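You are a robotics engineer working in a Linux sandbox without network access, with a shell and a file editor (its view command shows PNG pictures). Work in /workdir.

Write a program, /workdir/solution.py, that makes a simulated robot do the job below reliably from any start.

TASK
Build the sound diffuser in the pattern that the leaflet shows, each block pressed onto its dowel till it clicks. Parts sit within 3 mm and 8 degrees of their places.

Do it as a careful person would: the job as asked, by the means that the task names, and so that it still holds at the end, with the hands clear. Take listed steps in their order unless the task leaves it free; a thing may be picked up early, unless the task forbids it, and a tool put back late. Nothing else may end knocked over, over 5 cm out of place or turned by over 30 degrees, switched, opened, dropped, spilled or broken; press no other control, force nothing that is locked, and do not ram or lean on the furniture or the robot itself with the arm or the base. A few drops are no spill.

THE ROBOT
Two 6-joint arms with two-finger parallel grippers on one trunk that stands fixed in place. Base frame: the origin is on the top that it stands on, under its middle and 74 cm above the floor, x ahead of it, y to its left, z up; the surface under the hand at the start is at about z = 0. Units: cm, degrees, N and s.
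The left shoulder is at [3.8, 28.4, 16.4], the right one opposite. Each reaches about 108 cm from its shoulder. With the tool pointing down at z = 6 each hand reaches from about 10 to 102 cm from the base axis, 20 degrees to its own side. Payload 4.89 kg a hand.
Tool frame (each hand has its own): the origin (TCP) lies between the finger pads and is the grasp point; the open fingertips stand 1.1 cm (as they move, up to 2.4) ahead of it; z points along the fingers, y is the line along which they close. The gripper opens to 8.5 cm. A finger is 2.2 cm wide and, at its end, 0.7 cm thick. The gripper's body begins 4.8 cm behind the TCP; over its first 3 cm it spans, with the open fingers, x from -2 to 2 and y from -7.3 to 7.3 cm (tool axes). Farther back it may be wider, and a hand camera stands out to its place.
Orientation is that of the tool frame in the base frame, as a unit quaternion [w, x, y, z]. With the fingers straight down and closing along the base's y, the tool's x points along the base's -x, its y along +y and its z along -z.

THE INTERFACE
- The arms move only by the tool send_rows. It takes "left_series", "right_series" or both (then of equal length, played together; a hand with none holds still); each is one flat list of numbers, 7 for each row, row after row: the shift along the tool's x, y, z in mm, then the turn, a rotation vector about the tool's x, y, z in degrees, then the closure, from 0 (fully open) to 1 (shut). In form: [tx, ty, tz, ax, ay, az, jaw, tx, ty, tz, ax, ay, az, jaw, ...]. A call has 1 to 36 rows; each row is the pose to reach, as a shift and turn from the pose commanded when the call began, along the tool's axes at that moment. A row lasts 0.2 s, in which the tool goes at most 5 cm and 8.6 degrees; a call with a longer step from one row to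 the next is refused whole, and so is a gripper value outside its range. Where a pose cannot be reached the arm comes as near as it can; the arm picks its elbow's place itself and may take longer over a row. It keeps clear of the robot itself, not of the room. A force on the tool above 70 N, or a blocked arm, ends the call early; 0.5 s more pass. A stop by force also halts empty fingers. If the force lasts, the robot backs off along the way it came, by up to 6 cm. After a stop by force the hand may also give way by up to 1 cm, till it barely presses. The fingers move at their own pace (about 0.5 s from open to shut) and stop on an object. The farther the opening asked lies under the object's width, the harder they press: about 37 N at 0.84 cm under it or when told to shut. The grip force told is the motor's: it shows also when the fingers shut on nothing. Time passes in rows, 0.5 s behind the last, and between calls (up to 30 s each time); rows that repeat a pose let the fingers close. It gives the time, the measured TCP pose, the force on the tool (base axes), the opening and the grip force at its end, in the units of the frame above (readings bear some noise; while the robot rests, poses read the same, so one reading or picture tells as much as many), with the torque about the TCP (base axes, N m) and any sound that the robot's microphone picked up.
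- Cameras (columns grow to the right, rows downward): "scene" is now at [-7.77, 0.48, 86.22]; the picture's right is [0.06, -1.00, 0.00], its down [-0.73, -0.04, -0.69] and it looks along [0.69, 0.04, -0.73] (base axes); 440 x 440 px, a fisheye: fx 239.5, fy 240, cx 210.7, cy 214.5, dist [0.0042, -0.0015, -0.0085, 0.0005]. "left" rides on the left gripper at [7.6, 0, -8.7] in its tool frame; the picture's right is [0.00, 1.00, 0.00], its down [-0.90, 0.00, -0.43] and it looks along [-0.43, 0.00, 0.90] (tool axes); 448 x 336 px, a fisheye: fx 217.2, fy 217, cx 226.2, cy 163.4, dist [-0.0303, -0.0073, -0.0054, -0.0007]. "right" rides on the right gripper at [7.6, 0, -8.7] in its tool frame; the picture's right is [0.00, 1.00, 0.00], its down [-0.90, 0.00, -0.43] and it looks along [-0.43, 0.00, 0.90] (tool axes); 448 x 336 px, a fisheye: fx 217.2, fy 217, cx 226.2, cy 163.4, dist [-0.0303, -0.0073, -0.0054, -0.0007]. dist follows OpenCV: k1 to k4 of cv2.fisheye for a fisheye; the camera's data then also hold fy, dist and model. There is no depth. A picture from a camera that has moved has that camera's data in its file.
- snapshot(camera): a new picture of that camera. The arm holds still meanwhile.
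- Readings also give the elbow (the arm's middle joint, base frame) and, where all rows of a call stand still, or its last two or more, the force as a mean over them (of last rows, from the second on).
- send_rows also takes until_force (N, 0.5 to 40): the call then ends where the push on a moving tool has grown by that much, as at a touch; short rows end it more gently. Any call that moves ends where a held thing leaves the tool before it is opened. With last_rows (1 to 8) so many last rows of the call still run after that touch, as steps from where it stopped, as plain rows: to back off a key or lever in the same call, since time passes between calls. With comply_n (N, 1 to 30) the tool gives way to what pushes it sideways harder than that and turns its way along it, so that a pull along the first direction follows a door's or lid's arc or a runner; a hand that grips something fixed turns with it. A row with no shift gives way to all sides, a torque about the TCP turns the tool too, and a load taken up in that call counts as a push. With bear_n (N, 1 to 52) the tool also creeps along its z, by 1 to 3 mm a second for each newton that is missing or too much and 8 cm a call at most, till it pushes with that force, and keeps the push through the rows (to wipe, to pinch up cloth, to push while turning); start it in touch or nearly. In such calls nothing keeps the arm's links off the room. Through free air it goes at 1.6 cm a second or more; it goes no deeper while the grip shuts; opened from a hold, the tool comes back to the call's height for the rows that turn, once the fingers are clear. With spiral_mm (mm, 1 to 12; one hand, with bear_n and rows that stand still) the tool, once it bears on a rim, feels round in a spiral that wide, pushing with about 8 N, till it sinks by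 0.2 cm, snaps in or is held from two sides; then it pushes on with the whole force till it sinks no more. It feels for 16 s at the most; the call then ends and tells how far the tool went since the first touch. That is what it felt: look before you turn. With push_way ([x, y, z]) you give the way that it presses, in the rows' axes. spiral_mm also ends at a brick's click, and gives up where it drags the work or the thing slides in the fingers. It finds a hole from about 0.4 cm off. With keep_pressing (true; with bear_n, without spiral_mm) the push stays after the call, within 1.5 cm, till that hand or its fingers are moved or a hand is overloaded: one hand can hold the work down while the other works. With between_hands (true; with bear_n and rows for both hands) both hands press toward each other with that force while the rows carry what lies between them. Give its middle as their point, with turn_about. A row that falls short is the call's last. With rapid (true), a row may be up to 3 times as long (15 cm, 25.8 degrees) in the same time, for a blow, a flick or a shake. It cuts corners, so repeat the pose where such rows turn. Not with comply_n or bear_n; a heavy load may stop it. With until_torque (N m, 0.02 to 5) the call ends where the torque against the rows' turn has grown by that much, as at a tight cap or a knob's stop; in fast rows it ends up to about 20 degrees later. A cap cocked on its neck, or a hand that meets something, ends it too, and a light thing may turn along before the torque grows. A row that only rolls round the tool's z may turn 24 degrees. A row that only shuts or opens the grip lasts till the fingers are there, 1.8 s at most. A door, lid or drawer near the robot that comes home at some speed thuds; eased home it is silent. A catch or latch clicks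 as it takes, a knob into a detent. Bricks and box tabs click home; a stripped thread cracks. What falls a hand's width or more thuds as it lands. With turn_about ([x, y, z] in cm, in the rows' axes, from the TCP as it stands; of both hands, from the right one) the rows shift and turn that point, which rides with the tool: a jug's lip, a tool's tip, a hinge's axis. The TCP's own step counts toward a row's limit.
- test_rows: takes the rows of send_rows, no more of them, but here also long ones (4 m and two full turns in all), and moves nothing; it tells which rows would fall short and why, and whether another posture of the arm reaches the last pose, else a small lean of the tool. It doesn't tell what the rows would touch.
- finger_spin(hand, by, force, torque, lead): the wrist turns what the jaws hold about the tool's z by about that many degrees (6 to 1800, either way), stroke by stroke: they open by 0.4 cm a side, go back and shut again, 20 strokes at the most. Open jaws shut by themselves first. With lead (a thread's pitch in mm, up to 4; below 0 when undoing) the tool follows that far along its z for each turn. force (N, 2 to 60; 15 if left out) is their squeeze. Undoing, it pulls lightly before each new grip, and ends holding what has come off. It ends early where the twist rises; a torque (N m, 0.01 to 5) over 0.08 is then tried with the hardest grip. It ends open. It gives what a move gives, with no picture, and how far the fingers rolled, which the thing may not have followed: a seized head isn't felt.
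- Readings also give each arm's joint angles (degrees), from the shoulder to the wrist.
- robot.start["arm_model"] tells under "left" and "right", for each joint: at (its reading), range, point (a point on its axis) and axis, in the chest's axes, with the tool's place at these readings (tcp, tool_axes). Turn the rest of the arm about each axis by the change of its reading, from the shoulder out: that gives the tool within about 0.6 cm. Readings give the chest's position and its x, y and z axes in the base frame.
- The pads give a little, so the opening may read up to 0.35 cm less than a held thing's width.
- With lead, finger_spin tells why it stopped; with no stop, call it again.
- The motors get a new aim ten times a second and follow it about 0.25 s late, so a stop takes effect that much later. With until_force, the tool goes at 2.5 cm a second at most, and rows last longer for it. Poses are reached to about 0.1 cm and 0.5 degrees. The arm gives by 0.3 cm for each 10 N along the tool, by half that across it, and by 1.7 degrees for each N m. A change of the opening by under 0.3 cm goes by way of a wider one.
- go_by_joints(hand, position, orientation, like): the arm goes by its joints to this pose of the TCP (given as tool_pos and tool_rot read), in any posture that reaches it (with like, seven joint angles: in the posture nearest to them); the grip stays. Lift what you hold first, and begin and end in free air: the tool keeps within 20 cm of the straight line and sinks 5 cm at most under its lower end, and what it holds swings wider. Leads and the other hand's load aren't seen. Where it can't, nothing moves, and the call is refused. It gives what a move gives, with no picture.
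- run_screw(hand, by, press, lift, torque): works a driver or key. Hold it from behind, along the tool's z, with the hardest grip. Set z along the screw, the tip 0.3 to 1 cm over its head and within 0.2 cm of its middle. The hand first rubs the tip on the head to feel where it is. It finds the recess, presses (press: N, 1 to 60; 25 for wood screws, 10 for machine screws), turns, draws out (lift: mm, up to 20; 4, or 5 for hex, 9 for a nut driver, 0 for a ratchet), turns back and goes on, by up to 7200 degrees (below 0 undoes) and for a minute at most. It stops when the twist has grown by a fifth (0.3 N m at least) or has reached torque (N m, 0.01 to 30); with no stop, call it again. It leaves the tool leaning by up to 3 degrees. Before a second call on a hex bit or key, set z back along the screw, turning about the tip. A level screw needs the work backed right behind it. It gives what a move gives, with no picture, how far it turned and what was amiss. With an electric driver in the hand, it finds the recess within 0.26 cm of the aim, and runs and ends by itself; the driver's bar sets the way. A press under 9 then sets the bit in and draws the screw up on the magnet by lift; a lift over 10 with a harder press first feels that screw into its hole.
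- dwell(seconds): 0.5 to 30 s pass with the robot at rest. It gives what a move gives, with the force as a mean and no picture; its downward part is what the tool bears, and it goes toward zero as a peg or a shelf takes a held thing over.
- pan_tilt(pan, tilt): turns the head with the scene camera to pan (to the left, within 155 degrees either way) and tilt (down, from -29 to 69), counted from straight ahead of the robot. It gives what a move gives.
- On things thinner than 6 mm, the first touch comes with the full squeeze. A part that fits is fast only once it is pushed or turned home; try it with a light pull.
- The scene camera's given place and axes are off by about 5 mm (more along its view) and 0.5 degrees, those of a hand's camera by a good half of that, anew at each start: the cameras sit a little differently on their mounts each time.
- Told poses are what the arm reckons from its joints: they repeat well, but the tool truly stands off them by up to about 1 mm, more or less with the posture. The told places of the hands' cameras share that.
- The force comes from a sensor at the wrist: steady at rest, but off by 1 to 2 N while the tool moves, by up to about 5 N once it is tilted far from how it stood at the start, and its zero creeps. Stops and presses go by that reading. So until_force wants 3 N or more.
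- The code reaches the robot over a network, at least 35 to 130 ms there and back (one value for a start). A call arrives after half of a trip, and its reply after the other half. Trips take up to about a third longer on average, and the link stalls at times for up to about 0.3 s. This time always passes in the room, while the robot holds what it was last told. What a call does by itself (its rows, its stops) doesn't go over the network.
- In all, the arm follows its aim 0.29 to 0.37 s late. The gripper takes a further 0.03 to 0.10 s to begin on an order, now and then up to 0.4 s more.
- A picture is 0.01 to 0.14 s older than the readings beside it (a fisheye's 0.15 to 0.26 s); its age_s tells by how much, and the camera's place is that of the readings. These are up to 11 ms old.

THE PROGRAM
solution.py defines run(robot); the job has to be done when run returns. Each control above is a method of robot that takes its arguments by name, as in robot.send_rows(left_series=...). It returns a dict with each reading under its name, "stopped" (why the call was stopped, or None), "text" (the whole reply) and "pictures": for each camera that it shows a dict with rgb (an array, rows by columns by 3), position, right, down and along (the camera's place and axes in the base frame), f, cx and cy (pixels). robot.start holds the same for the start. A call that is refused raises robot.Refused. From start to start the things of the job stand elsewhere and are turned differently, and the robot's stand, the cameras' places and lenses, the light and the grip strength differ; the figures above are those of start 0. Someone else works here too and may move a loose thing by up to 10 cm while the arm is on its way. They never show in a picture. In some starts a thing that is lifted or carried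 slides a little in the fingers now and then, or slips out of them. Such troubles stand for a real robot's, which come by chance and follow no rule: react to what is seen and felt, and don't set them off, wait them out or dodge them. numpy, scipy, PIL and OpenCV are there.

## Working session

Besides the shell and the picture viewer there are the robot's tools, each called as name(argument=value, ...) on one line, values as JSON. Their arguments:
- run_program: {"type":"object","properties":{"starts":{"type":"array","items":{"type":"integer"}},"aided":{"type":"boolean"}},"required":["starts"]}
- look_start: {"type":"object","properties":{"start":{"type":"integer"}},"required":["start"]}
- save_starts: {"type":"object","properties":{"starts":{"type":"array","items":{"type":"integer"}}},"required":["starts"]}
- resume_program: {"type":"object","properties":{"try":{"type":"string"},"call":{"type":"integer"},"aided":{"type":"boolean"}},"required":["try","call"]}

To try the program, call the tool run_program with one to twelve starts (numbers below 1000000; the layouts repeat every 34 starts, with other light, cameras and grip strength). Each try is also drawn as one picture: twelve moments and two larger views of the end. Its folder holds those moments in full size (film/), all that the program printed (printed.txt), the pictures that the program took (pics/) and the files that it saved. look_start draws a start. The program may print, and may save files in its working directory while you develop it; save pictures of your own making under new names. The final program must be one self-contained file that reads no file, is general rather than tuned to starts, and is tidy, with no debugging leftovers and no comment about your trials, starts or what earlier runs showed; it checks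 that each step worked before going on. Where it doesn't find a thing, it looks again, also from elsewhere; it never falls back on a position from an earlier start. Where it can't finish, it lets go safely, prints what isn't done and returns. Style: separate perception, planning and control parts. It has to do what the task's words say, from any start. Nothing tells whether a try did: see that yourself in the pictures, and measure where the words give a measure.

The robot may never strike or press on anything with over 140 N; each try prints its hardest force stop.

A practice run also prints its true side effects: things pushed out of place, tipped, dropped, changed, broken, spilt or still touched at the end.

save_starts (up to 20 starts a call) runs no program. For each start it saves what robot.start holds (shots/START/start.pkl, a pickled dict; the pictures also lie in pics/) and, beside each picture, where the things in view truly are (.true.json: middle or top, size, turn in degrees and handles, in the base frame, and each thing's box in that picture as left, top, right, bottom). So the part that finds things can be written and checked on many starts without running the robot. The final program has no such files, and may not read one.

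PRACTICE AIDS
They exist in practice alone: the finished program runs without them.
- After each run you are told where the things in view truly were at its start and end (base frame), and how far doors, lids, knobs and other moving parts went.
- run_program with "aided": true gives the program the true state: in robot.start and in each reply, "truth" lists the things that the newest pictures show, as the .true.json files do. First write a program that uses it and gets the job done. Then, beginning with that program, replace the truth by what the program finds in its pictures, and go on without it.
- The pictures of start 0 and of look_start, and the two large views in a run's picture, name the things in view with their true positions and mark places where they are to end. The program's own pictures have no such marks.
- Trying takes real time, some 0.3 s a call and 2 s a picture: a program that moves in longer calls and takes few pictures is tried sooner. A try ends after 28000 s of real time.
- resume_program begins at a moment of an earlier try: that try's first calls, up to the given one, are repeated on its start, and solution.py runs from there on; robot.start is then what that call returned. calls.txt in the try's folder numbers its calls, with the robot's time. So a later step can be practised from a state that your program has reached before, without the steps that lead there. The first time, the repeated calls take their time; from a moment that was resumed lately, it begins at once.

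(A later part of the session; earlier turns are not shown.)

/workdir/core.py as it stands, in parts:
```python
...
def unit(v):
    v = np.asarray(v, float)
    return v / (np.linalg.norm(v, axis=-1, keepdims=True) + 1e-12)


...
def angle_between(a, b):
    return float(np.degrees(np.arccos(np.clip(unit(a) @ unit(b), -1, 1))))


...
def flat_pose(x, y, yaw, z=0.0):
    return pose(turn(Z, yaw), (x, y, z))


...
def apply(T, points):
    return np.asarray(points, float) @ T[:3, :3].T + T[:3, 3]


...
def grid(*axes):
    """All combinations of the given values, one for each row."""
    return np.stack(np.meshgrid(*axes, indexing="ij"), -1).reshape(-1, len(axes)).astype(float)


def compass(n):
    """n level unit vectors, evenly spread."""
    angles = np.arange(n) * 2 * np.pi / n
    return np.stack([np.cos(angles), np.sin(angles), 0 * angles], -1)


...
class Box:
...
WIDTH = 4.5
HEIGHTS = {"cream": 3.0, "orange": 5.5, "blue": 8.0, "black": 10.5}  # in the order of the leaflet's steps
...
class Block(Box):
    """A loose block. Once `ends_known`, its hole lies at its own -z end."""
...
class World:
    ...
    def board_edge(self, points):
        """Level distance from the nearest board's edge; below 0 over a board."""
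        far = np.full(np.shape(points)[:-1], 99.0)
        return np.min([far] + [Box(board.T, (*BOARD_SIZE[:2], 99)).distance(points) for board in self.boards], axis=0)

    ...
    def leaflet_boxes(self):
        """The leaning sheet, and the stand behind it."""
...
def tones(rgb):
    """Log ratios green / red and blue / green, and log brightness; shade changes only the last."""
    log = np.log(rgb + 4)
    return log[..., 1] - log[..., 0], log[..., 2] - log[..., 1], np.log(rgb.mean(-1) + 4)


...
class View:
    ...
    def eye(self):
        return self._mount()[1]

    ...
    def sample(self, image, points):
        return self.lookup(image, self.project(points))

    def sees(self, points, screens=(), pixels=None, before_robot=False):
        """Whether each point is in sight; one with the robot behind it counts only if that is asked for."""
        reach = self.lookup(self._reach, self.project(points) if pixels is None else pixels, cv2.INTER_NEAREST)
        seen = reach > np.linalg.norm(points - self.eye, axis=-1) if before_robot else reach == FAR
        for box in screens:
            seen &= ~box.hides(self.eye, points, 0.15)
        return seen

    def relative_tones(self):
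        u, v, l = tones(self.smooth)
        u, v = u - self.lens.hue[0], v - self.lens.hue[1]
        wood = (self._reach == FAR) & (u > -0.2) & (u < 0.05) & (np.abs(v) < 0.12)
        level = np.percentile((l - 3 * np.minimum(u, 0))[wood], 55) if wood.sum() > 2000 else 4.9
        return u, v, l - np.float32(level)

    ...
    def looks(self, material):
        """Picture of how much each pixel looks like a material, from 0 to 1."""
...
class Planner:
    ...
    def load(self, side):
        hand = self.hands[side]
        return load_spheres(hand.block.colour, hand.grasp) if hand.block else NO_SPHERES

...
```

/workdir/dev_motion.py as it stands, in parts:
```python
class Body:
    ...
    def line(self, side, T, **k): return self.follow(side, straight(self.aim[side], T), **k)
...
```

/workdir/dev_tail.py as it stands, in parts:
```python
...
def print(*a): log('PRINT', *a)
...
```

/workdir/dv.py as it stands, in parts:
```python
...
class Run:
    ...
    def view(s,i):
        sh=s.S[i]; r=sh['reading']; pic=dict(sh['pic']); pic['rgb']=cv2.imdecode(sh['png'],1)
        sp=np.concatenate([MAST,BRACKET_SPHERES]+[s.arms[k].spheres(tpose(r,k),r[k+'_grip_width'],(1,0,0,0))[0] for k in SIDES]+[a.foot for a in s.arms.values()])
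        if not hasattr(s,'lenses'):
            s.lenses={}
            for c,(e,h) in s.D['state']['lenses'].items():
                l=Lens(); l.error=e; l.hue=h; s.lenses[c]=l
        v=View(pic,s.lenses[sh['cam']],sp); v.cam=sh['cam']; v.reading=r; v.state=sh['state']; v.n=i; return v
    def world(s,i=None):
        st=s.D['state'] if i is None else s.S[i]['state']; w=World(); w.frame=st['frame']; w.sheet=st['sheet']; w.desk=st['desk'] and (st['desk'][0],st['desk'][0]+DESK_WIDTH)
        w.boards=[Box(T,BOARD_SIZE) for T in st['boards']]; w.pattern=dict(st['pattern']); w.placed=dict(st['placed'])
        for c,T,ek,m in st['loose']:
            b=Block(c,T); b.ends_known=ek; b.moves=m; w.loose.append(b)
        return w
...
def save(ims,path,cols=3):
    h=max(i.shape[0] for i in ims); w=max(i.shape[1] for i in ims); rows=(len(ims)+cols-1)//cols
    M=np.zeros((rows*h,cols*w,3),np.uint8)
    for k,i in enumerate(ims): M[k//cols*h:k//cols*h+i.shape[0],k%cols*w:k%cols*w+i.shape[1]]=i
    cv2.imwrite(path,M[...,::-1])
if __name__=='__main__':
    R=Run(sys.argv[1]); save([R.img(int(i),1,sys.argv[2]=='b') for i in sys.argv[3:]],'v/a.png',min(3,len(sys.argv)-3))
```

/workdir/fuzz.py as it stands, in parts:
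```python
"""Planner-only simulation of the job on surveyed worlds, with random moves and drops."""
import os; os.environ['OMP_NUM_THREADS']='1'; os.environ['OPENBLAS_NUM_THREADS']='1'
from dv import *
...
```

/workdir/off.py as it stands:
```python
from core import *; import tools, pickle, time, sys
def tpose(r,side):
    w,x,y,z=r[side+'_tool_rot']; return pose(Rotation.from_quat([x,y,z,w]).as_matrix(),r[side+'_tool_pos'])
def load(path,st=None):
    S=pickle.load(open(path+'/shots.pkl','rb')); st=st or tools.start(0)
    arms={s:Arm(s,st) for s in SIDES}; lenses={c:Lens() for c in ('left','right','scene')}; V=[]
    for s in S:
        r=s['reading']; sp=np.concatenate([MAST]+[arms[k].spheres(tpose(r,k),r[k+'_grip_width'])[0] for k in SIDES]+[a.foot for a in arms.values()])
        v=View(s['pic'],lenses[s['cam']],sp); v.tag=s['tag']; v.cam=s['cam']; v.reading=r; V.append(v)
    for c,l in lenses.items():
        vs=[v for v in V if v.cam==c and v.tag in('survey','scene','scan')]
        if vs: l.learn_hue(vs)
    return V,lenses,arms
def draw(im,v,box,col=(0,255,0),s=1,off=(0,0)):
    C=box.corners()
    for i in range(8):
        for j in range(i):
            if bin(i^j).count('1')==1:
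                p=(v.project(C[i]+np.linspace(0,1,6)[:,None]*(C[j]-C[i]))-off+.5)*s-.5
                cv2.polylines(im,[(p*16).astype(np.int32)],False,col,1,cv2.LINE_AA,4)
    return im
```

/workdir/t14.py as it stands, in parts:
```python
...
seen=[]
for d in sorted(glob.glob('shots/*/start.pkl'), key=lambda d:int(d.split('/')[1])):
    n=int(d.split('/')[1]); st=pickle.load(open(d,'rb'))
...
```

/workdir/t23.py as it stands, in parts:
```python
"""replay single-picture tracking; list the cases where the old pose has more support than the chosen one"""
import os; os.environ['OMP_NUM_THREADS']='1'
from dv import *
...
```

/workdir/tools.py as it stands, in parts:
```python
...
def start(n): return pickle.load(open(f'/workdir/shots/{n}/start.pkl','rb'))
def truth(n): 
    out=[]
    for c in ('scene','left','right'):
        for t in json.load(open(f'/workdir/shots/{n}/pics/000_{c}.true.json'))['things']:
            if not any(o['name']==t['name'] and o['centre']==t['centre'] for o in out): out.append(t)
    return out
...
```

View /workdir/v/a.png

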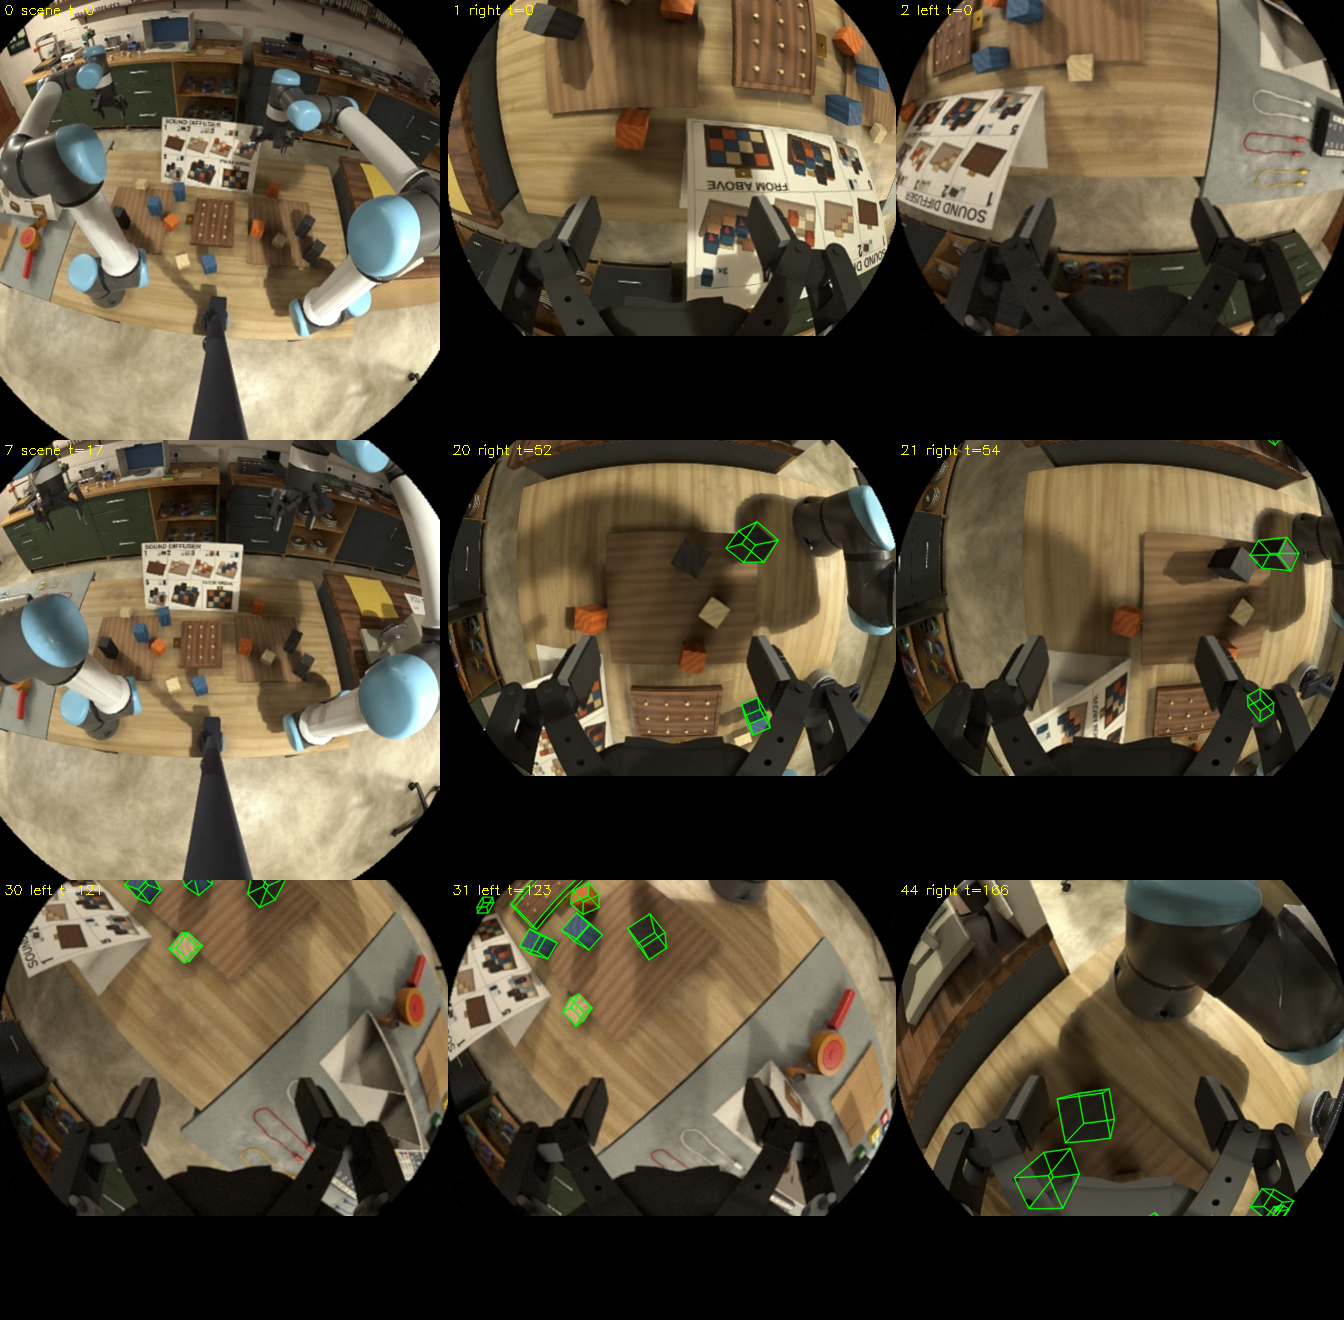

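```bash
cd /workdir && cat parts/p4a_views.py
```

```text
# ======================================================================================
# Perception: pictures, colours and edges
# ======================================================================================
def soft(x, width):
    """A soft test for x > 0."""
    return 0.5 + 0.5 * np.tanh(x / (2 * width))


def tones(rgb):
    """Log ratios green / red and blue / green, and log brightness; shade changes only the last."""
    log = np.log(rgb + 4)
    return log[..., 1] - log[..., 0], log[..., 2] - log[..., 1], np.log(rgb.mean(-1) + 4)


LOOKS = {  # how much a pixel looks like each material, from its tones relative to those of the desk
    "cream": lambda u, v, l: soft(u - 0.35 * v + 0.08 * l - 0.025, 0.012) * soft(0.19 - np.abs(v + 0.04), 0.025) * soft(l + 0.6, 0.1),
    "orange": lambda u, v, l: soft(-u - 0.35 * v - 0.36, 0.04) * soft(-v - 0.05, 0.04) * soft(-u - 0.17, 0.03),
    "blue": lambda u, v, l: soft(u - 0.23, 0.04) * soft(v - 0.33, 0.05) * soft(0.3 - l, 0.1),
    "black": lambda u, v, l: soft(v + 0.5 * u - 0.25 * l - 0.33, 0.035) * soft(0.62 - u - v, 0.05) * soft(-0.25 - l, 0.1),
    "desk": lambda u, v, l: soft(0.05 - np.abs(u - 0.3 * v), 0.01) * soft(0.14 - np.abs(v), 0.03) * soft(l + 1, 0.1),
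    "board": lambda u, v, l: soft(0.3 * v - u - 0.045, 0.012) * soft(u + 0.2, 0.02) * soft(0.14 - np.abs(v), 0.03),
    "paper": lambda u, v, l: soft(u + v - 0.12, 0.03) * soft(0.45 - v, 0.03) * soft(l + 0.65, 0.12),
    "brass": lambda u, v, l: soft(u - v - 0.25, 0.05) * soft(u + 0.22, 0.04),
}
UNLIKE_ROBOT = ("cream", "orange")


class Lens:
    """What is learnt about one camera: how it sits on its mount, and the desk's hue in its pictures."""

    def __init__(self):
        self.error = np.zeros(6)  # shift (cm) and turn (radians), in the camera's axes
        self.hue = (-0.19, -0.34)

    def learn_hue(self, views):
        if not views:
            return
        spots = grid(np.arange(8, 70, 1.5), np.arange(-50, 50, 1.5), [0])
        u, v, _ = tones(np.concatenate([view.sample(view.smooth, spots)[view.sees(spots)] for view in views]))
        wood = (u > -0.42) & (u < -0.03) & (v > -0.55) & (v < -0.15)
        desk = wood & (np.abs(u - np.percentile(u[wood], 68)) < 0.03)
        self.hue = (float(np.median(u[desk])), float(np.median(v[desk])))


FAR = 255


class View:
    """One fisheye picture, with the places where the robot itself is in the way."""

    def __init__(self, picture, lens, robot_spheres):
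        self.lens = lens
        self.rgb = np.asarray(picture["rgb"], np.float32)
        self.smooth = cv2.GaussianBlur(self.rgb, (0, 0), 0.8)
        self._position = np.array(picture["position"], float)
        self._axes = np.array([picture["right"], picture["down"], picture["along"]], float)
        self._focal = np.array([picture["f"], picture.get("fy", picture["f"])])
        self._middle = np.array([picture["cx"], picture["cy"]])
        self._dist = np.array(picture["dist"], float)
        self._mounted, self._looks = (None,), {}
        self._reach = self._clear_reach(robot_spheres)

    def _mount(self):
        error = self.lens.error
        if self._mounted[0] is not error:
            axes = Rotation.from_rotvec(error[3:]).as_matrix().T @ self._axes
            self._mounted = error, self._position + error[:3] @ self._axes, axes
        return self._mounted

    @property
    def eye(self):
        return self._mount()[1]

    @property
    def axes(self):
        return self._mount()[2]

    def project(self, points):
        q = (points - self.eye) @ self.axes.T
        radius = np.hypot(q[..., 0], q[..., 1]) + 1e-9
        angle = np.arctan2(radius, q[..., 2])
        a, k = np.minimum(angle, 1.4) ** 2, self._dist
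        bent = angle * (1 + a * (k[0] + a * (k[1] + a * (k[2] + a * k[3]))))
        return q[..., :2] * (bent / radius)[..., None] * self._focal + self._middle

    def _clear_reach(self, spheres):
        """For each pixel, how far it sees before the robot is in the way: FAR if it isn't, 0 outside the lens circle."""
        reach, lens = np.full(self.rgb.shape[:2], FAR, np.uint8), np.zeros(self.rgb.shape[:2], np.uint8)
        cv2.circle(lens, tuple(int(c) for c in self._middle), int(0.96 * self._focal[0]), 1, -1)
        lens[[0, 1, -2, -1]], lens[:, [0, 1, -2, -1]] = 0, 0
        offsets = spheres[:, :3] - self.eye
        distance = np.linalg.norm(offsets, axis=1)
        ahead = (distance > 1.3 * spheres[:, 3]) & (offsets @ self.axes[2] > 0.1 * distance)
        sizes = 1.1 * self._focal[0] * np.arcsin(spheres[ahead, 3] / distance[ahead]) + 2
        discs = np.column_stack([(distance - spheres[:, 3])[ahead], self.project(spheres[ahead, :3]), sizes]).astype(int)
        for near, column, row, size in sorted(discs.tolist(), reverse=True):
            cv2.circle(reach, (column, row), size, near, -1)
        return reach * lens

    @staticmethod
    def lookup(image, pixels, how=cv2.INTER_LINEAR):
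        flat = pixels.reshape(-1, 2).astype(np.float32)
        padded = np.concatenate([flat, np.zeros((1024 - len(flat) % 1024, 2), np.float32)]).reshape(-1, 1024, 2)
        values = cv2.remap(image, padded, None, how).reshape((-1,) + image.shape[2:])
        return values[:len(flat)].reshape(pixels.shape[:-1] + image.shape[2:])

    def sample(self, image, points):
        return self.lookup(image, self.project(points))

    def sees(self, points, screens=(), pixels=None, before_robot=False):
        """Whether each point is in sight; one with the robot behind it counts only if that is asked for."""
        reach = self.lookup(self._reach, self.project(points) if pixels is None else pixels, cv2.INTER_NEAREST)
        seen = reach > np.linalg.norm(points - self.eye, axis=-1) if before_robot else reach == FAR
        for box in screens:
            seen &= ~box.hides(self.eye, points, 0.15)
        return seen

    def relative_tones(self):
        u, v, l = tones(self.smooth)
        u, v = u - self.lens.hue[0], v - self.lens.hue[1]
        wood = (self._reach == FAR) & (u > -0.2) & (u < 0.05) & (np.abs(v) < 0.12)
        level = np.percentile((l - 3 * np.minimum(u, 0))[wood], 55) if wood.sum() > 2000 else 4.9
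        return u, v, l - np.float32(level)

    def _brighter_than_around(self, blur, window):
        green = self.rgb[..., 1]
        around = cv2.medianBlur(green.astype(np.uint8), int(window) | 1)
        return np.log(cv2.GaussianBlur(green, (0, 0), blur) + 10) - np.log(around + np.float32(10))

    def looks(self, material):
        """Picture of how much each pixel looks like a material, from 0 to 1."""
        key = material, self.lens.hue
        if key not in self._looks:
            if material == "dowel":
                likeness = np.clip(self._brighter_than_around(1.2, 15) / 0.35, 0, 1)
            else:
                likeness = LOOKS[material](*self.relative_tones())
            if material == "cream":
                glare = soft(self.smooth[..., 0] - 248, 2) * soft(self.smooth[..., 1] - 228, 4)
                window = np.clip(2.8 * WIDTH * self._focal[0] / max(self.eye[2] - 3, 1), 21, 201)
                likeness = np.maximum(likeness, glare) * (0.45 + 0.55 * soft(self._brighter_than_around(1.2, window) - 0.08, 0.02))
            self._looks[key] = likeness.astype(np.float32)
        return self._looks[key]


def agreement(views, material, points, screens=(), doubt=0.5):
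    """How much points look like a material, as a mean over the views that see them; and in how many views."""
    total, count = np.zeros(points.shape[:-1]), np.zeros(points.shape[:-1])
    for view in views:
        pixels = view.project(points)
        rays = unit(points - view.eye)
        weight = view.sees(points, screens, pixels) * np.clip(-2.5 * rays[..., 2] - 0.9, 0.05, 1)
        total += weight * view.lookup(view.looks(material), pixels)
        count += weight
    return total / (count + doubt), count


def best_views(views, point, screens, most):
    """The nearest views that show a point."""
    around = point + 1.5 * CORNERS
    seeing = [view for view in views if view.sees(around, screens).mean() > 0.4]
    return sorted(seeing, key=lambda view: np.linalg.norm(view.eye - point))[:most]


def screens_between(screens, eye, centre, radius):
    """Those of the screens that stand near the line of sight."""
    line = eye + np.linspace(0, 1, 24)[:, None] * (centre - eye)
    return [box for box in screens if box.distance(line).min() < radius]


@dataclass
class Outline:
    """Points on the edges of a rigid thing, each with the normals of the two faces that meet there."""
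    points: np.ndarray
    first: np.ndarray
    second: np.ndarray

    @staticmethod
    def of_box(box, spacing, top_only=False):
        rows = []
        for along in range(2 if top_only else 3):
            a, b = (1 - along, 2) if along < 2 else (0, 1)
            n = max(2, int(round(2 * box.half[along] / spacing)))
            for s, t, share in grid([-1, 1], [1] if top_only else [-1, 1], (np.arange(n) + 0.5) / n):
                first, second = s * np.eye(3)[a], t * np.eye(3)[b]
                rows.append(((first + second + 0.9 * (2 * share - 1) * np.eye(3)[along]) * box.half, first, second))
        points, first, second = (np.array(column) for column in zip(*rows))
        return Outline(apply(box.T, points), first @ box.T[:3, :3].T, second @ box.T[:3, :3].T)

    @staticmethod
    def of_dowel(cell):
        out = compass(12)
        return Outline((*PITCH * cell_offset(cell), DOWEL_EDGE) + DOWEL_RADIUS * out, out, np.tile(Z, (len(out), 1)))

    def sight(self, T, eye):
        """Points, lines of sight, the way across each edge, and the two face normals, for one pose or many."""
        back = np.swapaxes(T[..., :3, :3], -1, -2)
        points, first, second = self.points @ back + T[..., None, :3, 3], self.first @ back, self.second @ back
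        rays = unit(points - eye)
        facing = -(rays * first).sum(-1), -(rays * second).sum(-1)
        across = unit(facing[0][..., None] * second - facing[1][..., None] * first)
        return points, across, (first, second), facing


@functools.lru_cache(maxsize=None)
def block_outline(colour, spacing):
    return Outline.of_box(Box(np.eye(4), np.subtract(block_size(colour), 2 * EDGE_INSET)), spacing)


def counted_faces(colour, normals, facing):
    """Faces that show their colour: the pale blocks differ from the desk only where lit from above."""
    return [(f > 0) & ((n[..., 2] > 0.7) | (colour != "cream")) for n, f in zip(normals, facing)]


def silhouette_score(views, colour, poses, screens):
    """For each pose, by how much more the inside of a block's outline has its colour than the outside."""
    outline = block_outline(colour, 2.3)
    total, count = np.zeros(len(poses)), np.zeros(len(poses))
    for view in views:
        points, across, normals, facing = outline.sight(poses, view.eye)
        first, second = counted_faces(colour, normals, facing)
        which, edge = np.nonzero(first ^ second)
        points, outward = points[which, edge], across[which, edge] * np.where(first[which, edge], 0.55, -0.55)[:, None]
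        near = screens_between(screens, view.eye, poses[0, :3, 3], 7)
        seen = view.sees(points, near, before_robot=colour in UNLIKE_ROBOT)
        looks = view.looks(colour)
        step = view.sample(looks, points - outward) - 0.8 * view.sample(looks, points + outward)
        total += np.bincount(which, seen * step, len(poses))
        count += np.bincount(which, seen, len(poses))
    return total / (count + 3)


def match_edges(view, outline, T, reach, screens, colour):
    """Looks across each visible edge for the step in the picture; gives points, ways across, offsets and trust."""
    points, across, normals, facing = outline.sight(T, view.eye)
    most, least = np.maximum(*facing), np.minimum(*facing)
    rim = least < 0
    usable = (most > 0.12) & (rim | (least > 0.2))
    if colour == "dowel":
        usable &= facing[0] < 0.15
    usable[usable] = view.sees(points[usable], screens, before_robot=colour != "black")
    points, rim = points[usable], rim[usable]
    across = across[usable] * np.where(facing[0] > facing[1], 1, -1)[usable, None]
    pixel = np.linalg.norm(points - view.eye, axis=1) / 217
    if not len(points):
        return points, across, pixel, pixel, pixel
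    n = int(np.ceil(2 * max(reach / pixel.mean(), 1.5))) + 4
    steps = np.arange(-n, n + 1) / 2
    pixels = view.project(points[:, None] + (steps * pixel[:, None])[..., None] * across[:, None])
    rgb = view.lookup(view.smooth, pixels)
    mean = ndimage.uniform_filter1d(rgb, 9, axis=1) + 12
    change = (rgb[:, 3:] - rgb[:, :-3]) / (mean[:, 3:] + mean[:, :-3]) * 2
    light = change.mean(-1)
    plain = np.linalg.norm(rgb[:, 3:] - rgb[:, :-3], axis=-1)
    strength = np.sqrt(light ** 2 + 3 * ((change - light[..., None]) ** 2).sum(-1))
    middles = (steps[3:] + steps[:-3]) / 2
    merit = strength / (strength + 0.12) * np.exp(-0.5 * (middles / (0.4 * n)) ** 2)
    if colour == "dowel":
        merit *= light < 0
    elif colour in ("orange", "blue", "black"):
        looks = view.lookup(view.looks(colour), pixels)
        inner = ndimage.shift(looks, (0, 3), order=0, mode="nearest")[:, :-3]
        outer = ndimage.shift(looks, (0, -3), order=0, mode="nearest")[:, 3:]
        merit *= 0.25 + inner * np.where(rim[:, None], 1 - 0.7 * outer, outer)
    peak = np.zeros_like(plain, bool)
    peak[:, 1:-1] = (plain[:, 1:-1] >= plain[:, :-2]) & (plain[:, 1:-1] > plain[:, 2:])
    best = np.clip((merit * peak).argmax(1), 1, len(middles) - 2)
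    rows = np.arange(len(points))
    before, at, after = (plain[rows, best + k] for k in (-1, 0, 1))
    fine = np.clip(0.5 * (after - before) / np.maximum(2 * at - before - after, 1e-6), -1, 1)
    offset = (middles[best] + fine / 2) * pixel
    found = (merit * peak)[rows, best] > 0
    return points, across, offset, found * soft(strength[rows, best] - 0.045, 0.012) * soft(at - 4, 1), pixel


@dataclass
class Fit:
    T: np.ndarray
    support: float  # share of the visible edge points that lie on an edge in the pictures
    count: int


def fit_pose(views, parts, T, freedom, reaches, screens=()):
    """Moves a model till its edges lie on those in the pictures.

    parts lists (outline, colour); freedom says how far the pose may stray along (cm) and about (degrees) its own
    axes; screens is a list of boxes or gives one for a pose.
    """
    spread = np.concatenate([freedom[:3], np.radians(freedom[3:])])
    start, support, count = T, 0.0, 0
    radius = max(np.linalg.norm(outline.points, axis=1).max() for outline, _ in parts) + 1
    for reach in reaches:
        boxes = screens(T) if callable(screens) else screens
        rows = []
        for view in views:
            near = screens_between(boxes, view.eye, T[:3, 3], radius)
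            for outline, colour in parts:
                points, across, offset, trust, pixel = match_edges(view, outline, T, reach, near, colour)
                levers = np.cross(points - T[:3, 3], across)
                rows.append(np.column_stack([across @ T[:3, :3], levers @ T[:3, :3], offset, trust, pixel]))
        rows = np.concatenate(rows) if rows else np.zeros((0, 1))
        if len(rows) < 6:
            return Fit(T, 0.0, len(rows))
        J, (offset, trust, pixel) = rows[:, :-3], rows[:, -3:].T
        D = inverse(start) @ T
        strayed = np.concatenate([D[:3, 3], np.radians(rotvec(D[:3, :3]))])
        step = np.zeros(6)
        for scale in (0.6, 0.35, 0.2, 0.2):
            misfit = (offset - J @ step) / np.maximum(scale * reach, 0.6 * pixel)
            weight = trust / (1 + misfit ** 2) / (0.04 + 0.8 * pixel) ** 2
            step = np.linalg.solve(J.T @ (weight[:, None] * J) + np.diag(spread ** -2.0),
                                   J.T @ (weight * offset) - strayed / spread ** 2)
        T = T @ pose(Rotation.from_rotvec(step[3:]).as_matrix(), step[:3])
        support, count = float(np.mean(trust * (np.abs(offset - J @ step) < 0.05 + 0.7 * pixel))), len(rows)
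    return Fit(T, support, count)
```

```bash
cd /workdir && cat tools.py | head -60; cat > t24.py <<'E'
from dv import *
R=Run('033_start133'); T=flat_pose(32.5,-21.9,-124,2.6)
top=apply(T,grid([-1.3,0,1.3],[-1.3,0,1.3],[1.5])); ring=np.array([32.5,-21.9,1.1])+5.5*compass(12)
ims=[]
for i in range(8,52):
    v=R.view(i)
    if v.sees(top).all():
        t=v.relative_tones(); f=lambda P:np.array([np.median(v.sample(a,P)) for a in t])
        print(i,v.eye.round(),f(top),f(ring),v.sample(v.looks('cream'),top).mean().round(2))
        if i in (20,21,23,36,37,40): ims+= [v.rgb.astype(np.uint8),np.dstack([v.looks('cream')*255]*3).astype(np.uint8)]
save(ims[:8],'v/a.png',4)
E
python3 t24.py
```

```text
import numpy as np, cv2, json, pickle
from PIL import Image
def mont(ims, cols, path, labels=None):
    h=max(i.shape[0] for i in ims); w=max(i.shape[1] for i in ims)
    rows=(len(ims)+cols-1)//cols
    M=np.zeros((rows*h,cols*w,3),np.uint8)
    for k,i in enumerate(ims):
        i=np.ascontiguousarray(i).copy()
        if i.ndim==2: i=np.dstack([i]*3)
        if labels is not None: cv2.putText(i,str(labels[k]),(3,14),0,0.5,(0,255,0),1)
        M[k//cols*h:k//cols*h+i.shape[0],k%cols*w:k%cols*w+i.shape[1]]=i
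    Image.fromarray(M).save(path)
def up(i,s): return cv2.resize(i,None,fx=s,fy=s,interpolation=cv2.INTER_CUBIC)
def start(n): return pickle.load(open(f'/workdir/shots/{n}/start.pkl','rb'))
def truth(n): 
    out=[]
    for c in ('scene','left','right'):
        for t in json.load(open(f'/workdir/shots/{n}/pics/000_{c}.true.json'))['things']:
            if not any(o['name']==t['name'] and o['centre']==t['centre'] for o in out): out.append(t)
    return out
class Cam:
    def __init__(s,p):
        s.rgb=p['rgb']; s.pos=np.array(p['position'],float); s.R=np.array([p['right'],p['down'],p['along']],float)
        s.f=np.array([p['f'],p['fy']]); s.c=np.array([p['cx'],p['cy']]); s.k=np.array(p['dist'])
    def project(s,P):
        q=(np.asarray(P,float)-s.pos)@s.R.T
        r=np.hypot(q[...,0],q[...,1])+1e-9; t=np.arctan2(r,q[...,2]); t2=t*t
        d=t*(1+t2*(s.k[0]+t2*(s.k[1]+t2*(s.k[2]+t2*s.k[3]))))
        return q[...,:2]*(d/r)[...,None]*s.f+s.c
    def ray(s,uv):
        m=(np.asarray(uv,float)-s.c)/s.f; d=np.linalg.norm(m,axis=-1)+1e-9; t=d.copy()
        for _ in range(12):
            t2=t*t; t=d/(1+t2*(s.k[0]+t2*(s.k[1]+t2*(s.k[2]+t2*s.k[3]))))
        return np.concatenate([m*(np.sin(t)/d)[...,None],np.cos(t)[...,None]],-1)@s.R
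    def plane(s,uv,z):
        r=s.ray(uv); return s.pos+r*((z-s.pos[2])/r[...,2])[...,None]
    def warp(s,P):
        uv=s.project(P).astype(np.float32); return cv2.remap(s.rgb,uv[...,0],uv[...,1],cv2.INTER_CUBIC)
def tri(cams,uvs):
    A=np.zeros((3,3)); b=np.zeros(3)
    for c,uv in zip(cams,uvs):
        r=c.ray(uv); M=np.eye(3)-np.outer(r,r); A+=M; b+=M@c.pos
    return np.linalg.solve(A,b)
def Rz(d):
    c,s=np.cos(np.radians(d)),np.sin(np.radians(d)); return np.array([[c,-s,0],[s,c,0],[0,0,1]])
15 [22.  9. 45.] [ 0.02  0.02 -0.21] [-0.09 -0.03 -0.74] 0.13
17 [ 40. -54.  43.] [0.02 0.02 0.09] [-0.11 -0.05 -0.82] 0.35
18 [ 37. -54.  41.] [0.02 0.03 0.23] [-0.09 -0.03 -0.67] 0.6
19 [ 22. -31.  43.] [0.08 0.07 0.5 ] [-0.09 -0.01 -0.13] 0.95
20 [ 40. -31.  43.] [0.01 0.   0.13] [-0.11 -0.06 -0.65] 0.4
21 [ 58. -31.  44.] [ 0.01 -0.   -0.1 ] [-0.1  -0.04 -0.74] 0.12
22 [44. -9. 43.] [ 0.01 -0.01 -0.14] [-0.1  -0.04 -0.68] 0.13
23 [22. -9. 43.] [ 0.01  0.   -0.15] [-0.12 -0.05 -0.88] 0.08
24 [39.  5. 28.] [-0.   -0.02 -0.5 ] [-0.08 -0.02 -0.67] 0.01
27 [40.  5. 26.] [-0.   -0.01 -0.28] [-0.08 -0.02 -0.66] 0.04
35 [22.  9. 47.] [ 0.03  0.02 -0.2 ] [-0.1  -0.06 -0.78] 0.16
38 [ 22. -54.  45.] [0.03 0.04 0.12] [-0.09 -0.01 -0.66] 0.4
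39 [ 22. -31.  45.] [0.08 0.06 0.56] [-0.09 -0.01 -0.22] 0.95
40 [ 58. -31.  45.] [ 0.01 -0.   -0.13] [-0.1  -0.05 -0.73] 0.12
41 [44. -9. 45.] [ 0.01 -0.   -0.16] [-0.1  -0.03 -0.73] 0.1
42 [22. -9. 45.] [ 0.01 -0.01 -0.16] [-0.12 -0.08 -0.93] 0.09
43 [ 5. -3. 34.] [ 0.01  0.01 -0.28] [-0.1  -0.03 -0.68] 0.04
```

View /workdir/v/a.png

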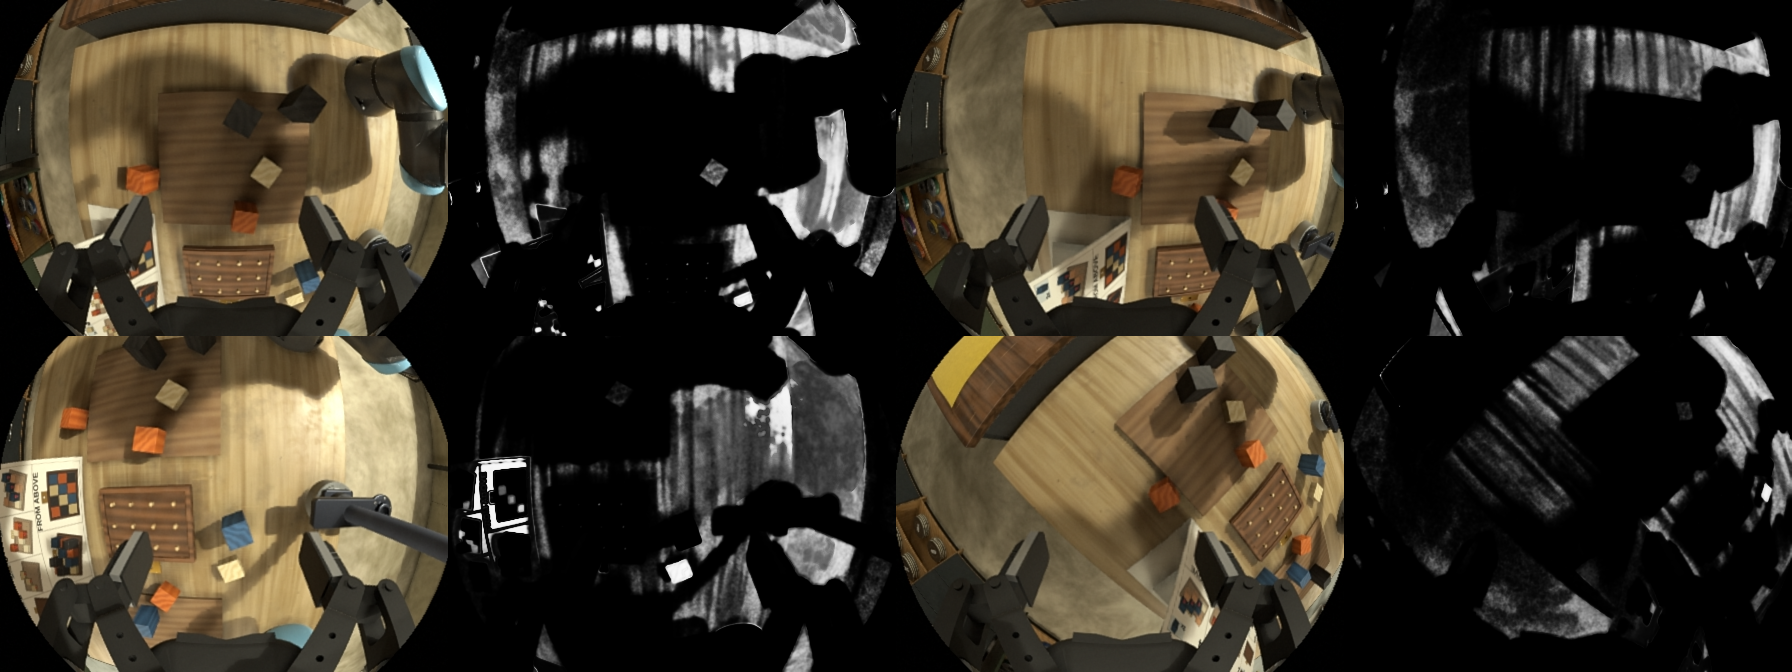

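```bash
cd /workdir && python3 - <<'E'
import tools, json
t=tools.truth(0); print(t[1])
E
cat off.py | head -40; ls runs/*/dev.pkl | wc -l; du -sh runs; df -h . | tail -1
```

```text
{'name': 'diffuser block', 'centre': [37.5, 46.4, 2.6], 'size': [4.5, 4.5, 3.0], 'yaw': -179.0, 'tilt': 0, 'foot_top_z': [1.1, 4.1], 'box': [101, 259, 117, 272]}
from core import *; import tools, pickle, time, sys
def tpose(r,side):
    w,x,y,z=r[side+'_tool_rot']; return pose(Rotation.from_quat([x,y,z,w]).as_matrix(),r[side+'_tool_pos'])
def load(path,st=None):
    S=pickle.load(open(path+'/shots.pkl','rb')); st=st or tools.start(0)
    arms={s:Arm(s,st) for s in SIDES}; lenses={c:Lens() for c in ('left','right','scene')}; V=[]
    for s in S:
        r=s['reading']; sp=np.concatenate([MAST]+[arms[k].spheres(tpose(r,k),r[k+'_grip_width'])[0] for k in SIDES]+[a.foot for a in arms.values()])
        v=View(s['pic'],lenses[s['cam']],sp); v.tag=s['tag']; v.cam=s['cam']; v.reading=r; V.append(v)
    for c,l in lenses.items():
        vs=[v for v in V if v.cam==c and v.tag in('survey','scene','scan')]
        if vs: l.learn_hue(vs)
    return V,lenses,arms
def draw(im,v,box,col=(0,255,0),s=1,off=(0,0)):
    C=box.corners()
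    for i in range(8):
        for j in range(i):
            if bin(i^j).count('1')==1:
                p=(v.project(C[i]+np.linspace(0,1,6)[:,None]*(C[j]-C[i]))-off+.5)*s-.5
                cv2.polylines(im,[(p*16).astype(np.int32)],False,col,1,cv2.LINE_AA,4)
    return im
143
6.5G	runs
/dev/vda        252G  8.1G   74G  10% /
```

```bash
cd /workdir && cat > lab.py <<'E'
"""labels per layout, and the survey views of each run"""
import os; os.environ['OMP_NUM_THREADS']='1'; os.environ['OPENBLAS_NUM_THREADS']='1'
from dv import *
import collections
def layout(name): return int(name.split('start')[1])%34
def names(): return [d.split('/')[1] for d in sorted(glob.glob('runs/*/dev.pkl'))]
def first(R): return next((i for i,s in enumerate(R.S) if s['state']['pattern']),None)
def truths():
    T=collections.defaultdict(list)
    for d in glob.glob('shots/*/start.pkl'):
        n=int(d.split('/')[1])
        for t in tools.truth(n):
            if t['name']=='diffuser block' and not any(np.linalg.norm(np.subtract(t['centre'],o['centre']))<0.5 for o in T[n%34]): T[n%34].append(t)
    return T
if __name__=='__main__':
    T=truths(); L={}; use=[]
    for name in names():
        R=Run(name); i=first(R); k=layout(name)
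        if i is None: continue
        use.append((name,i)); w=R.world(i)
        for b in w.loose:
            for j,t in enumerate(T[k]):
                d=np.linalg.norm(b.centre-t['centre'])
                if t['size'][2]==HEIGHTS[b.colour] and d<L.get((k,j),(0.6,))[0]: L[k,j]=(d,b.colour,b.T)
    labels={k:[L[k,j][1:] for j in range(len(T[k])) if (k,j) in L] for k in T}
    print({k:(len(T[k]),len(labels[k])) for k in sorted(T) if len(labels[k])!=12}, len(use))
    pickle.dump((labels,use),open('lab.pkl','wb'))
E
time python3 lab.py
```

```text
{33: (11, 11)} 141
real	0m2.782s
user	0m1.026s
sys	0m1.543s
```

```bash
cd /workdir && cat > t25.py <<'E'
from lab import *
import multiprocessing as mp
labels,use=pickle.load(open('lab.pkl','rb'))
def feats(v):
    u,vv,l=v.relative_tones()
    window=int(np.clip(2.8*WIDTH*v._focal[0]/max(v.eye[2]-3,1),21,201))|1
    sm=cv2.GaussianBlur(v.rgb,(0,0),1.2)
    a=tones(sm); b=tones(cv2.medianBlur(v.rgb.astype(np.uint8),window).astype(np.float32))
    return [u,vv,l]+[x-y for x,y in zip(a,b)]+[v.looks('cream'),sm[...,0]]
def job(a):
    n,(name,i)=a; R=Run(name); w=R.world(i); rng=np.random.default_rng(0)
    bl=[Block(c,T) for c,T in labels[layout(name)]]; P=[];N=[]
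    for k in range(8,i):
        if R.S[k]['cam']=='scene': continue
        v=R.view(k); F=feats(v)
        for j,b in enumerate(bl):
            if b.colour!='cream': continue
            ax=np.abs(b.T[2,:3]).argmax(); o=[x for x in range(3) if x!=ax]; pts=np.zeros((16,3)); pts[:,ax]=np.sign(b.T[2,ax])*b.half[ax]
            pts[:,o]=grid(*[np.linspace(-.6,.6,4)]*2,[0])[:,:2]*b.half[o]; pts=apply(b.T,pts)
            if v.sees(pts,[x for x in bl if x is not b]+w.leaflet_boxes()[:1]).all() and angle_between(v.eye-b.centre,Z)<50:
                P.append(np.column_stack([v.sample(f.astype(np.float32),pts) for f in F]+[np.full(16,x) for x in (n,j,k,w.board_edge(b.centre)<0)]))
        pts=np.column_stack([rng.uniform(3,70,900),rng.uniform(w.desk[0]+2,w.desk[1]-2,900),np.zeros(900)])
        ok=v.sees(pts,[Box(b.T,2*b.half+1) for b in bl]+w.leaflet_boxes())&(unit(v.eye-pts)[:,2]>0.64)
        pts=pts[ok]
        N.append(np.column_stack([v.sample(f.astype(np.float32),pts) for f in F]+[np.full(len(pts),n),np.full(len(pts),-1),np.full(len(pts),k),w.board_edge(pts)<0]))
    return np.concatenate(P).astype(np.float32),np.concatenate(N).astype(np.float32)
if __name__=='__main__':
    with mp.Pool(2) as Pl: out=Pl.map(job,list(enumerate(use)))
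    P=np.concatenate([o[0] for o in out]); N=np.concatenate([o[1] for o in out]); print(P.shape,N.shape); np.savez('cream.npz',P=P,N=N)
E
time python3 t25.py
```

```text
(51344, 12) (810177, 12)
real	0m54.957s
user	1m44.374s
sys	0m1.363s
```

```bash
cd /workdir && cat > t26.py <<'E'
import numpy as np, cv2
D=np.load('cream.npz'); P,N=D['P'],D['N']
nm=['u','v','l','du','dv','dl']
rng={'u':(-.2,.2),'v':(-.25,.25),'l':(-1.2,1),'du':(-.15,.25),'dv':(-.2,.3),'dl':(-.6,1.3),'h':(-.2,.2),'dh':(-.15,.25)}
def col(A,k): return A[:,0]-.35*A[:,1] if k=='h' else A[:,3]-.35*A[:,4] if k=='dh' else A[:,nm.index(k)]
ims=[]
for a,b in (('l','h'),('dl','dh'),('dl','du'),('h','dh'),('dl','dv'),('dl','h')):
    im=np.zeros((400,440,3))
    for A,c in ((P[P[:,11]==0],1),(P[P[:,11]==1],2),(N,0)):
        H=np.histogram2d(col(A,b),col(A,a),(100,110),(rng[b],rng[a]))[0][::-1]
        im[...,c]=cv2.resize(np.log1p(H)/np.log1p(H.max()),(440,400),interpolation=0)
    im=(im*255).astype(np.uint8).copy()
    x0=int(-rng[a][0]/(rng[a][1]-rng[a][0])*440); y0=400-int(-rng[b][0]/(rng[b][1]-rng[b][0])*400)
    cv2.line(im,(x0,0),(x0,400),(128,128,128)); cv2.line(im,(0,y0),(440,y0),(128,128,128))
    cv2.putText(im,f'x {a} {rng[a]} y {b} {rng[b]}',(4,14),0,.45,(255,255,255)); ims.append(im)
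cv2.imwrite('v/a.png',np.vstack([np.hstack(ims[:3]),np.hstack(ims[3:])])[...,::-1])
E
python3 t26.py
```

```text
(no output)
```

View /workdir/v/a.png

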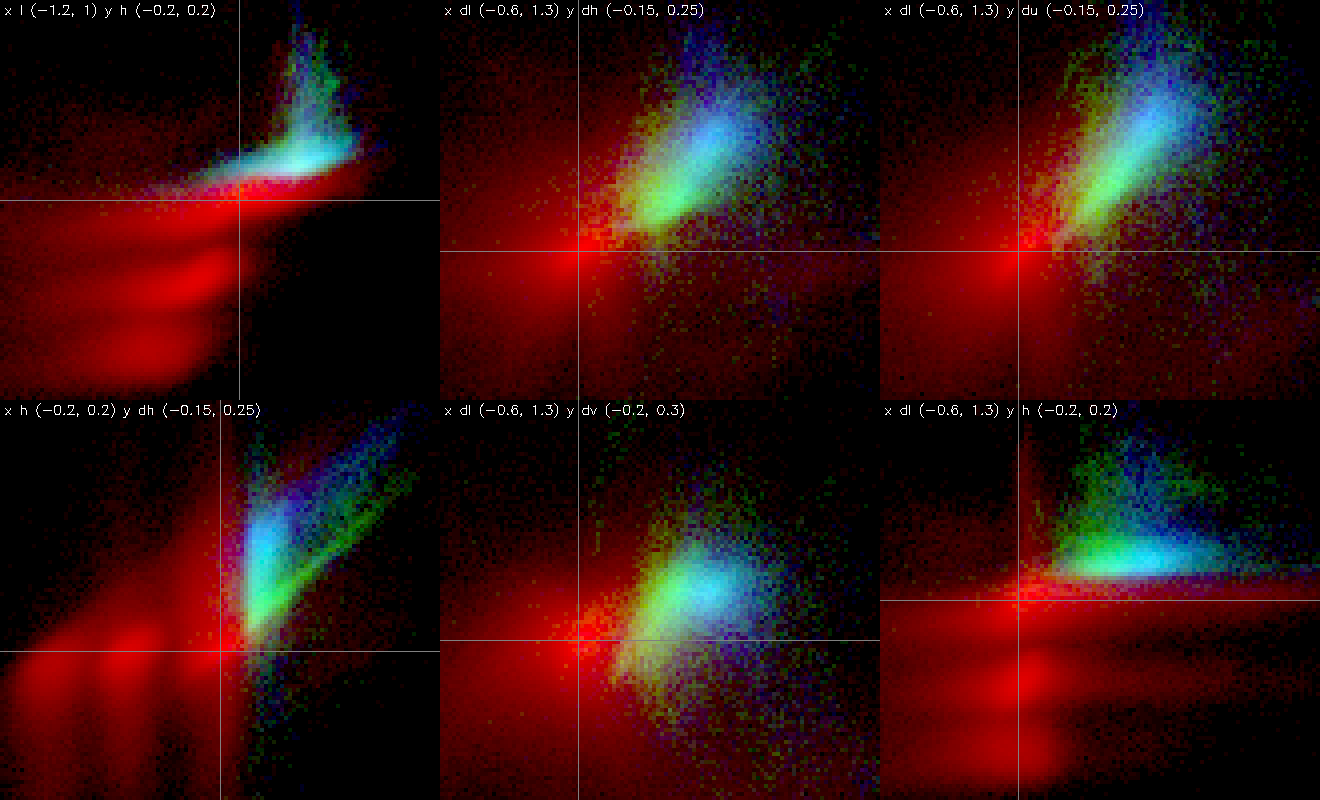

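```bash
cd /workdir && cat > t27.py <<'E'
import numpy as np
from scipy.optimize import minimize
D=np.load('cream.npz'); P,N=D['P'].astype(float),D['N'][::4].astype(float)
def soft(x,w): return .5+.5*np.tanh(x/(2*w))
key=P[:,8]*100+P[:,9]; ks,inv=np.unique(key,return_inverse=True); cnt=np.bincount(inv)
kv=P[:,8]*10000+P[:,9]*100+P[:,10]; kvs,invv=np.unique(kv,return_inverse=True); cntv=np.bincount(invv)
rn=N[:,8].astype(int)
def rep(name,p,n):
    m=np.bincount(inv,p)/cnt; mv=np.bincount(invv,p)/cntv; nr=np.bincount(rn,n)/np.bincount(rn)
    print(name,'block means',np.sort(m)[:5].round(2),'view pct',np.percentile(mv,[.5,2,10]).round(2),'neg',n.mean().round(4),(n>.5).mean().round(4),'worst run',nr.max().round(3))
rep('old',P[:,6],N[:,6])
def f1(A,x):
    u,v,l,du,dv,dl=A[:,:6].T
    return soft(u-x[0]*v-x[1]*l-x[2],.008)*soft(0.19-np.abs(v+.04),.025)*soft(l+1,.1)*soft(dl-x[3],.04)
def f2(A,x):
    u,v,l,du,dv,dl=A[:,:6].T
    return f1(A,x)*soft(du-x[4]*dv-x[5],.008)
def f3(A,x):
    u,v,l,du,dv,dl=A[:,:6].T
    return soft(u-x[0]*v-x[1]*l-x[2]+x[4]*np.clip(dl,0,.5),.008)*soft(0.19-np.abs(v+.04),.025)*soft(l+1,.1)*soft(dl-x[3],.04)
for f,x0 in ((f1,[.35,.04,.015,.12]),(f2,[.35,.04,.01,.12,.3,.01]),(f3,[.35,.04,.02,.12,.03])):
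    def loss(x):
        p=f(P,x); mv=np.bincount(invv,p)/cntv
        return np.mean((1-mv)**2)+1.0*f(N,x).mean()
    r=minimize(loss,x0,method='Nelder-Mead',options=dict(maxfev=350)); print(r.x.round(3)); rep(f.__name__,f(P,r.x),f(N,r.x))
E
time python3 t27.py
```

```text
old block means [0.16 0.23 0.27 0.31 0.46] view pct [0.14 0.43 0.77] neg 0.0844 0.0329 worst run 0.132
[ 0.41  -0.029  0.017  0.205]
f1 block means [0.   0.23 0.31 0.35 0.4 ] view pct [0.15 0.4  0.78] neg 0.0232 0.0083 worst run 0.053
[ 0.42  -0.028  0.016  0.206 -0.853 -0.256]
f2 block means [0.   0.23 0.33 0.35 0.4 ] view pct [0.16 0.4  0.79] neg 0.0232 0.0084 worst run 0.051
[ 0.436 -0.027  0.053  0.129  0.095]
f3 block means [0.   0.26 0.37 0.4  0.44] view pct [0.19 0.43 0.82] neg 0.02 0.0118 worst run 0.049
real	0m8.510s
user	0m7.402s
sys	0m1.260s
```

```bash
cd /workdir && cat > t28.py <<'E'
exec(open('t27.py').read().split('for f,x0')[0])
import pickle
labels,use=pickle.load(open('lab.pkl','rb'))
for nm_,p in (('old',P[:,6]),('f1',f1(P,[.41,-.029,.017,.205]))):
    m=np.bincount(inv,p)/cnt
    for k in np.argsort(m)[:8]:
        A=P[inv==k]; print(nm_,use[int(ks[k]//100)][0],int(ks[k]%100),m[k].round(2),len(A)//16,np.median(A[:,:6],0).round(2),A[0,11], np.median(A[:,7]).round())
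E
python3 t28.py
```

```text
old block means [0.16 0.23 0.27 0.31 0.46] view pct [0.14 0.43 0.77] neg 0.0844 0.0329 worst run 0.132
old 033_start135 0 0.16 5 [ 0.01  0.01 -0.23  0.07 -0.    0.21] 1.0 119.0
old 022_start43 2 0.23 1 [ 0.01 -0.02 -0.1   0.06  0.04  0.41] 0.0 134.0
old 033_start133 1 0.27 10 [ 0.01  0.01 -0.12  0.11  0.04  0.58] 1.0 129.0
old 022_start41 1 0.31 5 [ 0.02  0.03 -0.26  0.09  0.06  0.6 ] 1.0 130.0
old 033_start132 0 0.46 6 [0.03 0.   0.03 0.06 0.05 0.22] 0.0 204.0
old 033_start137 2 0.48 6 [ 0.02 -0.   -0.01  0.06  0.03  0.31] 0.0 132.0
old 030_start101 2 0.5 6 [ 0.02 -0.03 -0.03  0.08  0.04  0.3 ] 0.0 175.0
old 030_start98 0 0.52 6 [0.03 0.   0.03 0.06 0.03 0.21] 0.0 179.0
f1 033_start138 1 0.0 6 [0.19 0.32 0.3  0.16 0.27 0.2 ] 0.0 255.0
f1 033_start135 0 0.23 5 [ 0.01  0.01 -0.23  0.07 -0.    0.21] 1.0 119.0
f1 033_start133 1 0.32 10 [ 0.01  0.01 -0.12  0.11  0.04  0.58] 1.0 129.0
f1 022_start41 1 0.35 5 [ 0.02  0.03 -0.26  0.09  0.06  0.6 ] 1.0 130.0
f1 030_start98 0 0.4 6 [0.03 0.   0.03 0.06 0.03 0.21] 0.0 179.0
f1 033_start132 0 0.42 6 [0.03 0.   0.03 0.06 0.05 0.22] 0.0 204.0
f1 022_start43 2 0.49 1 [ 0.01 -0.02 -0.1   0.06  0.04  0.41] 0.0 134.0
f1 018_start30 0 0.51 6 [0.04 0.01 0.05 0.06 0.03 0.24] 0.0 167.0
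```

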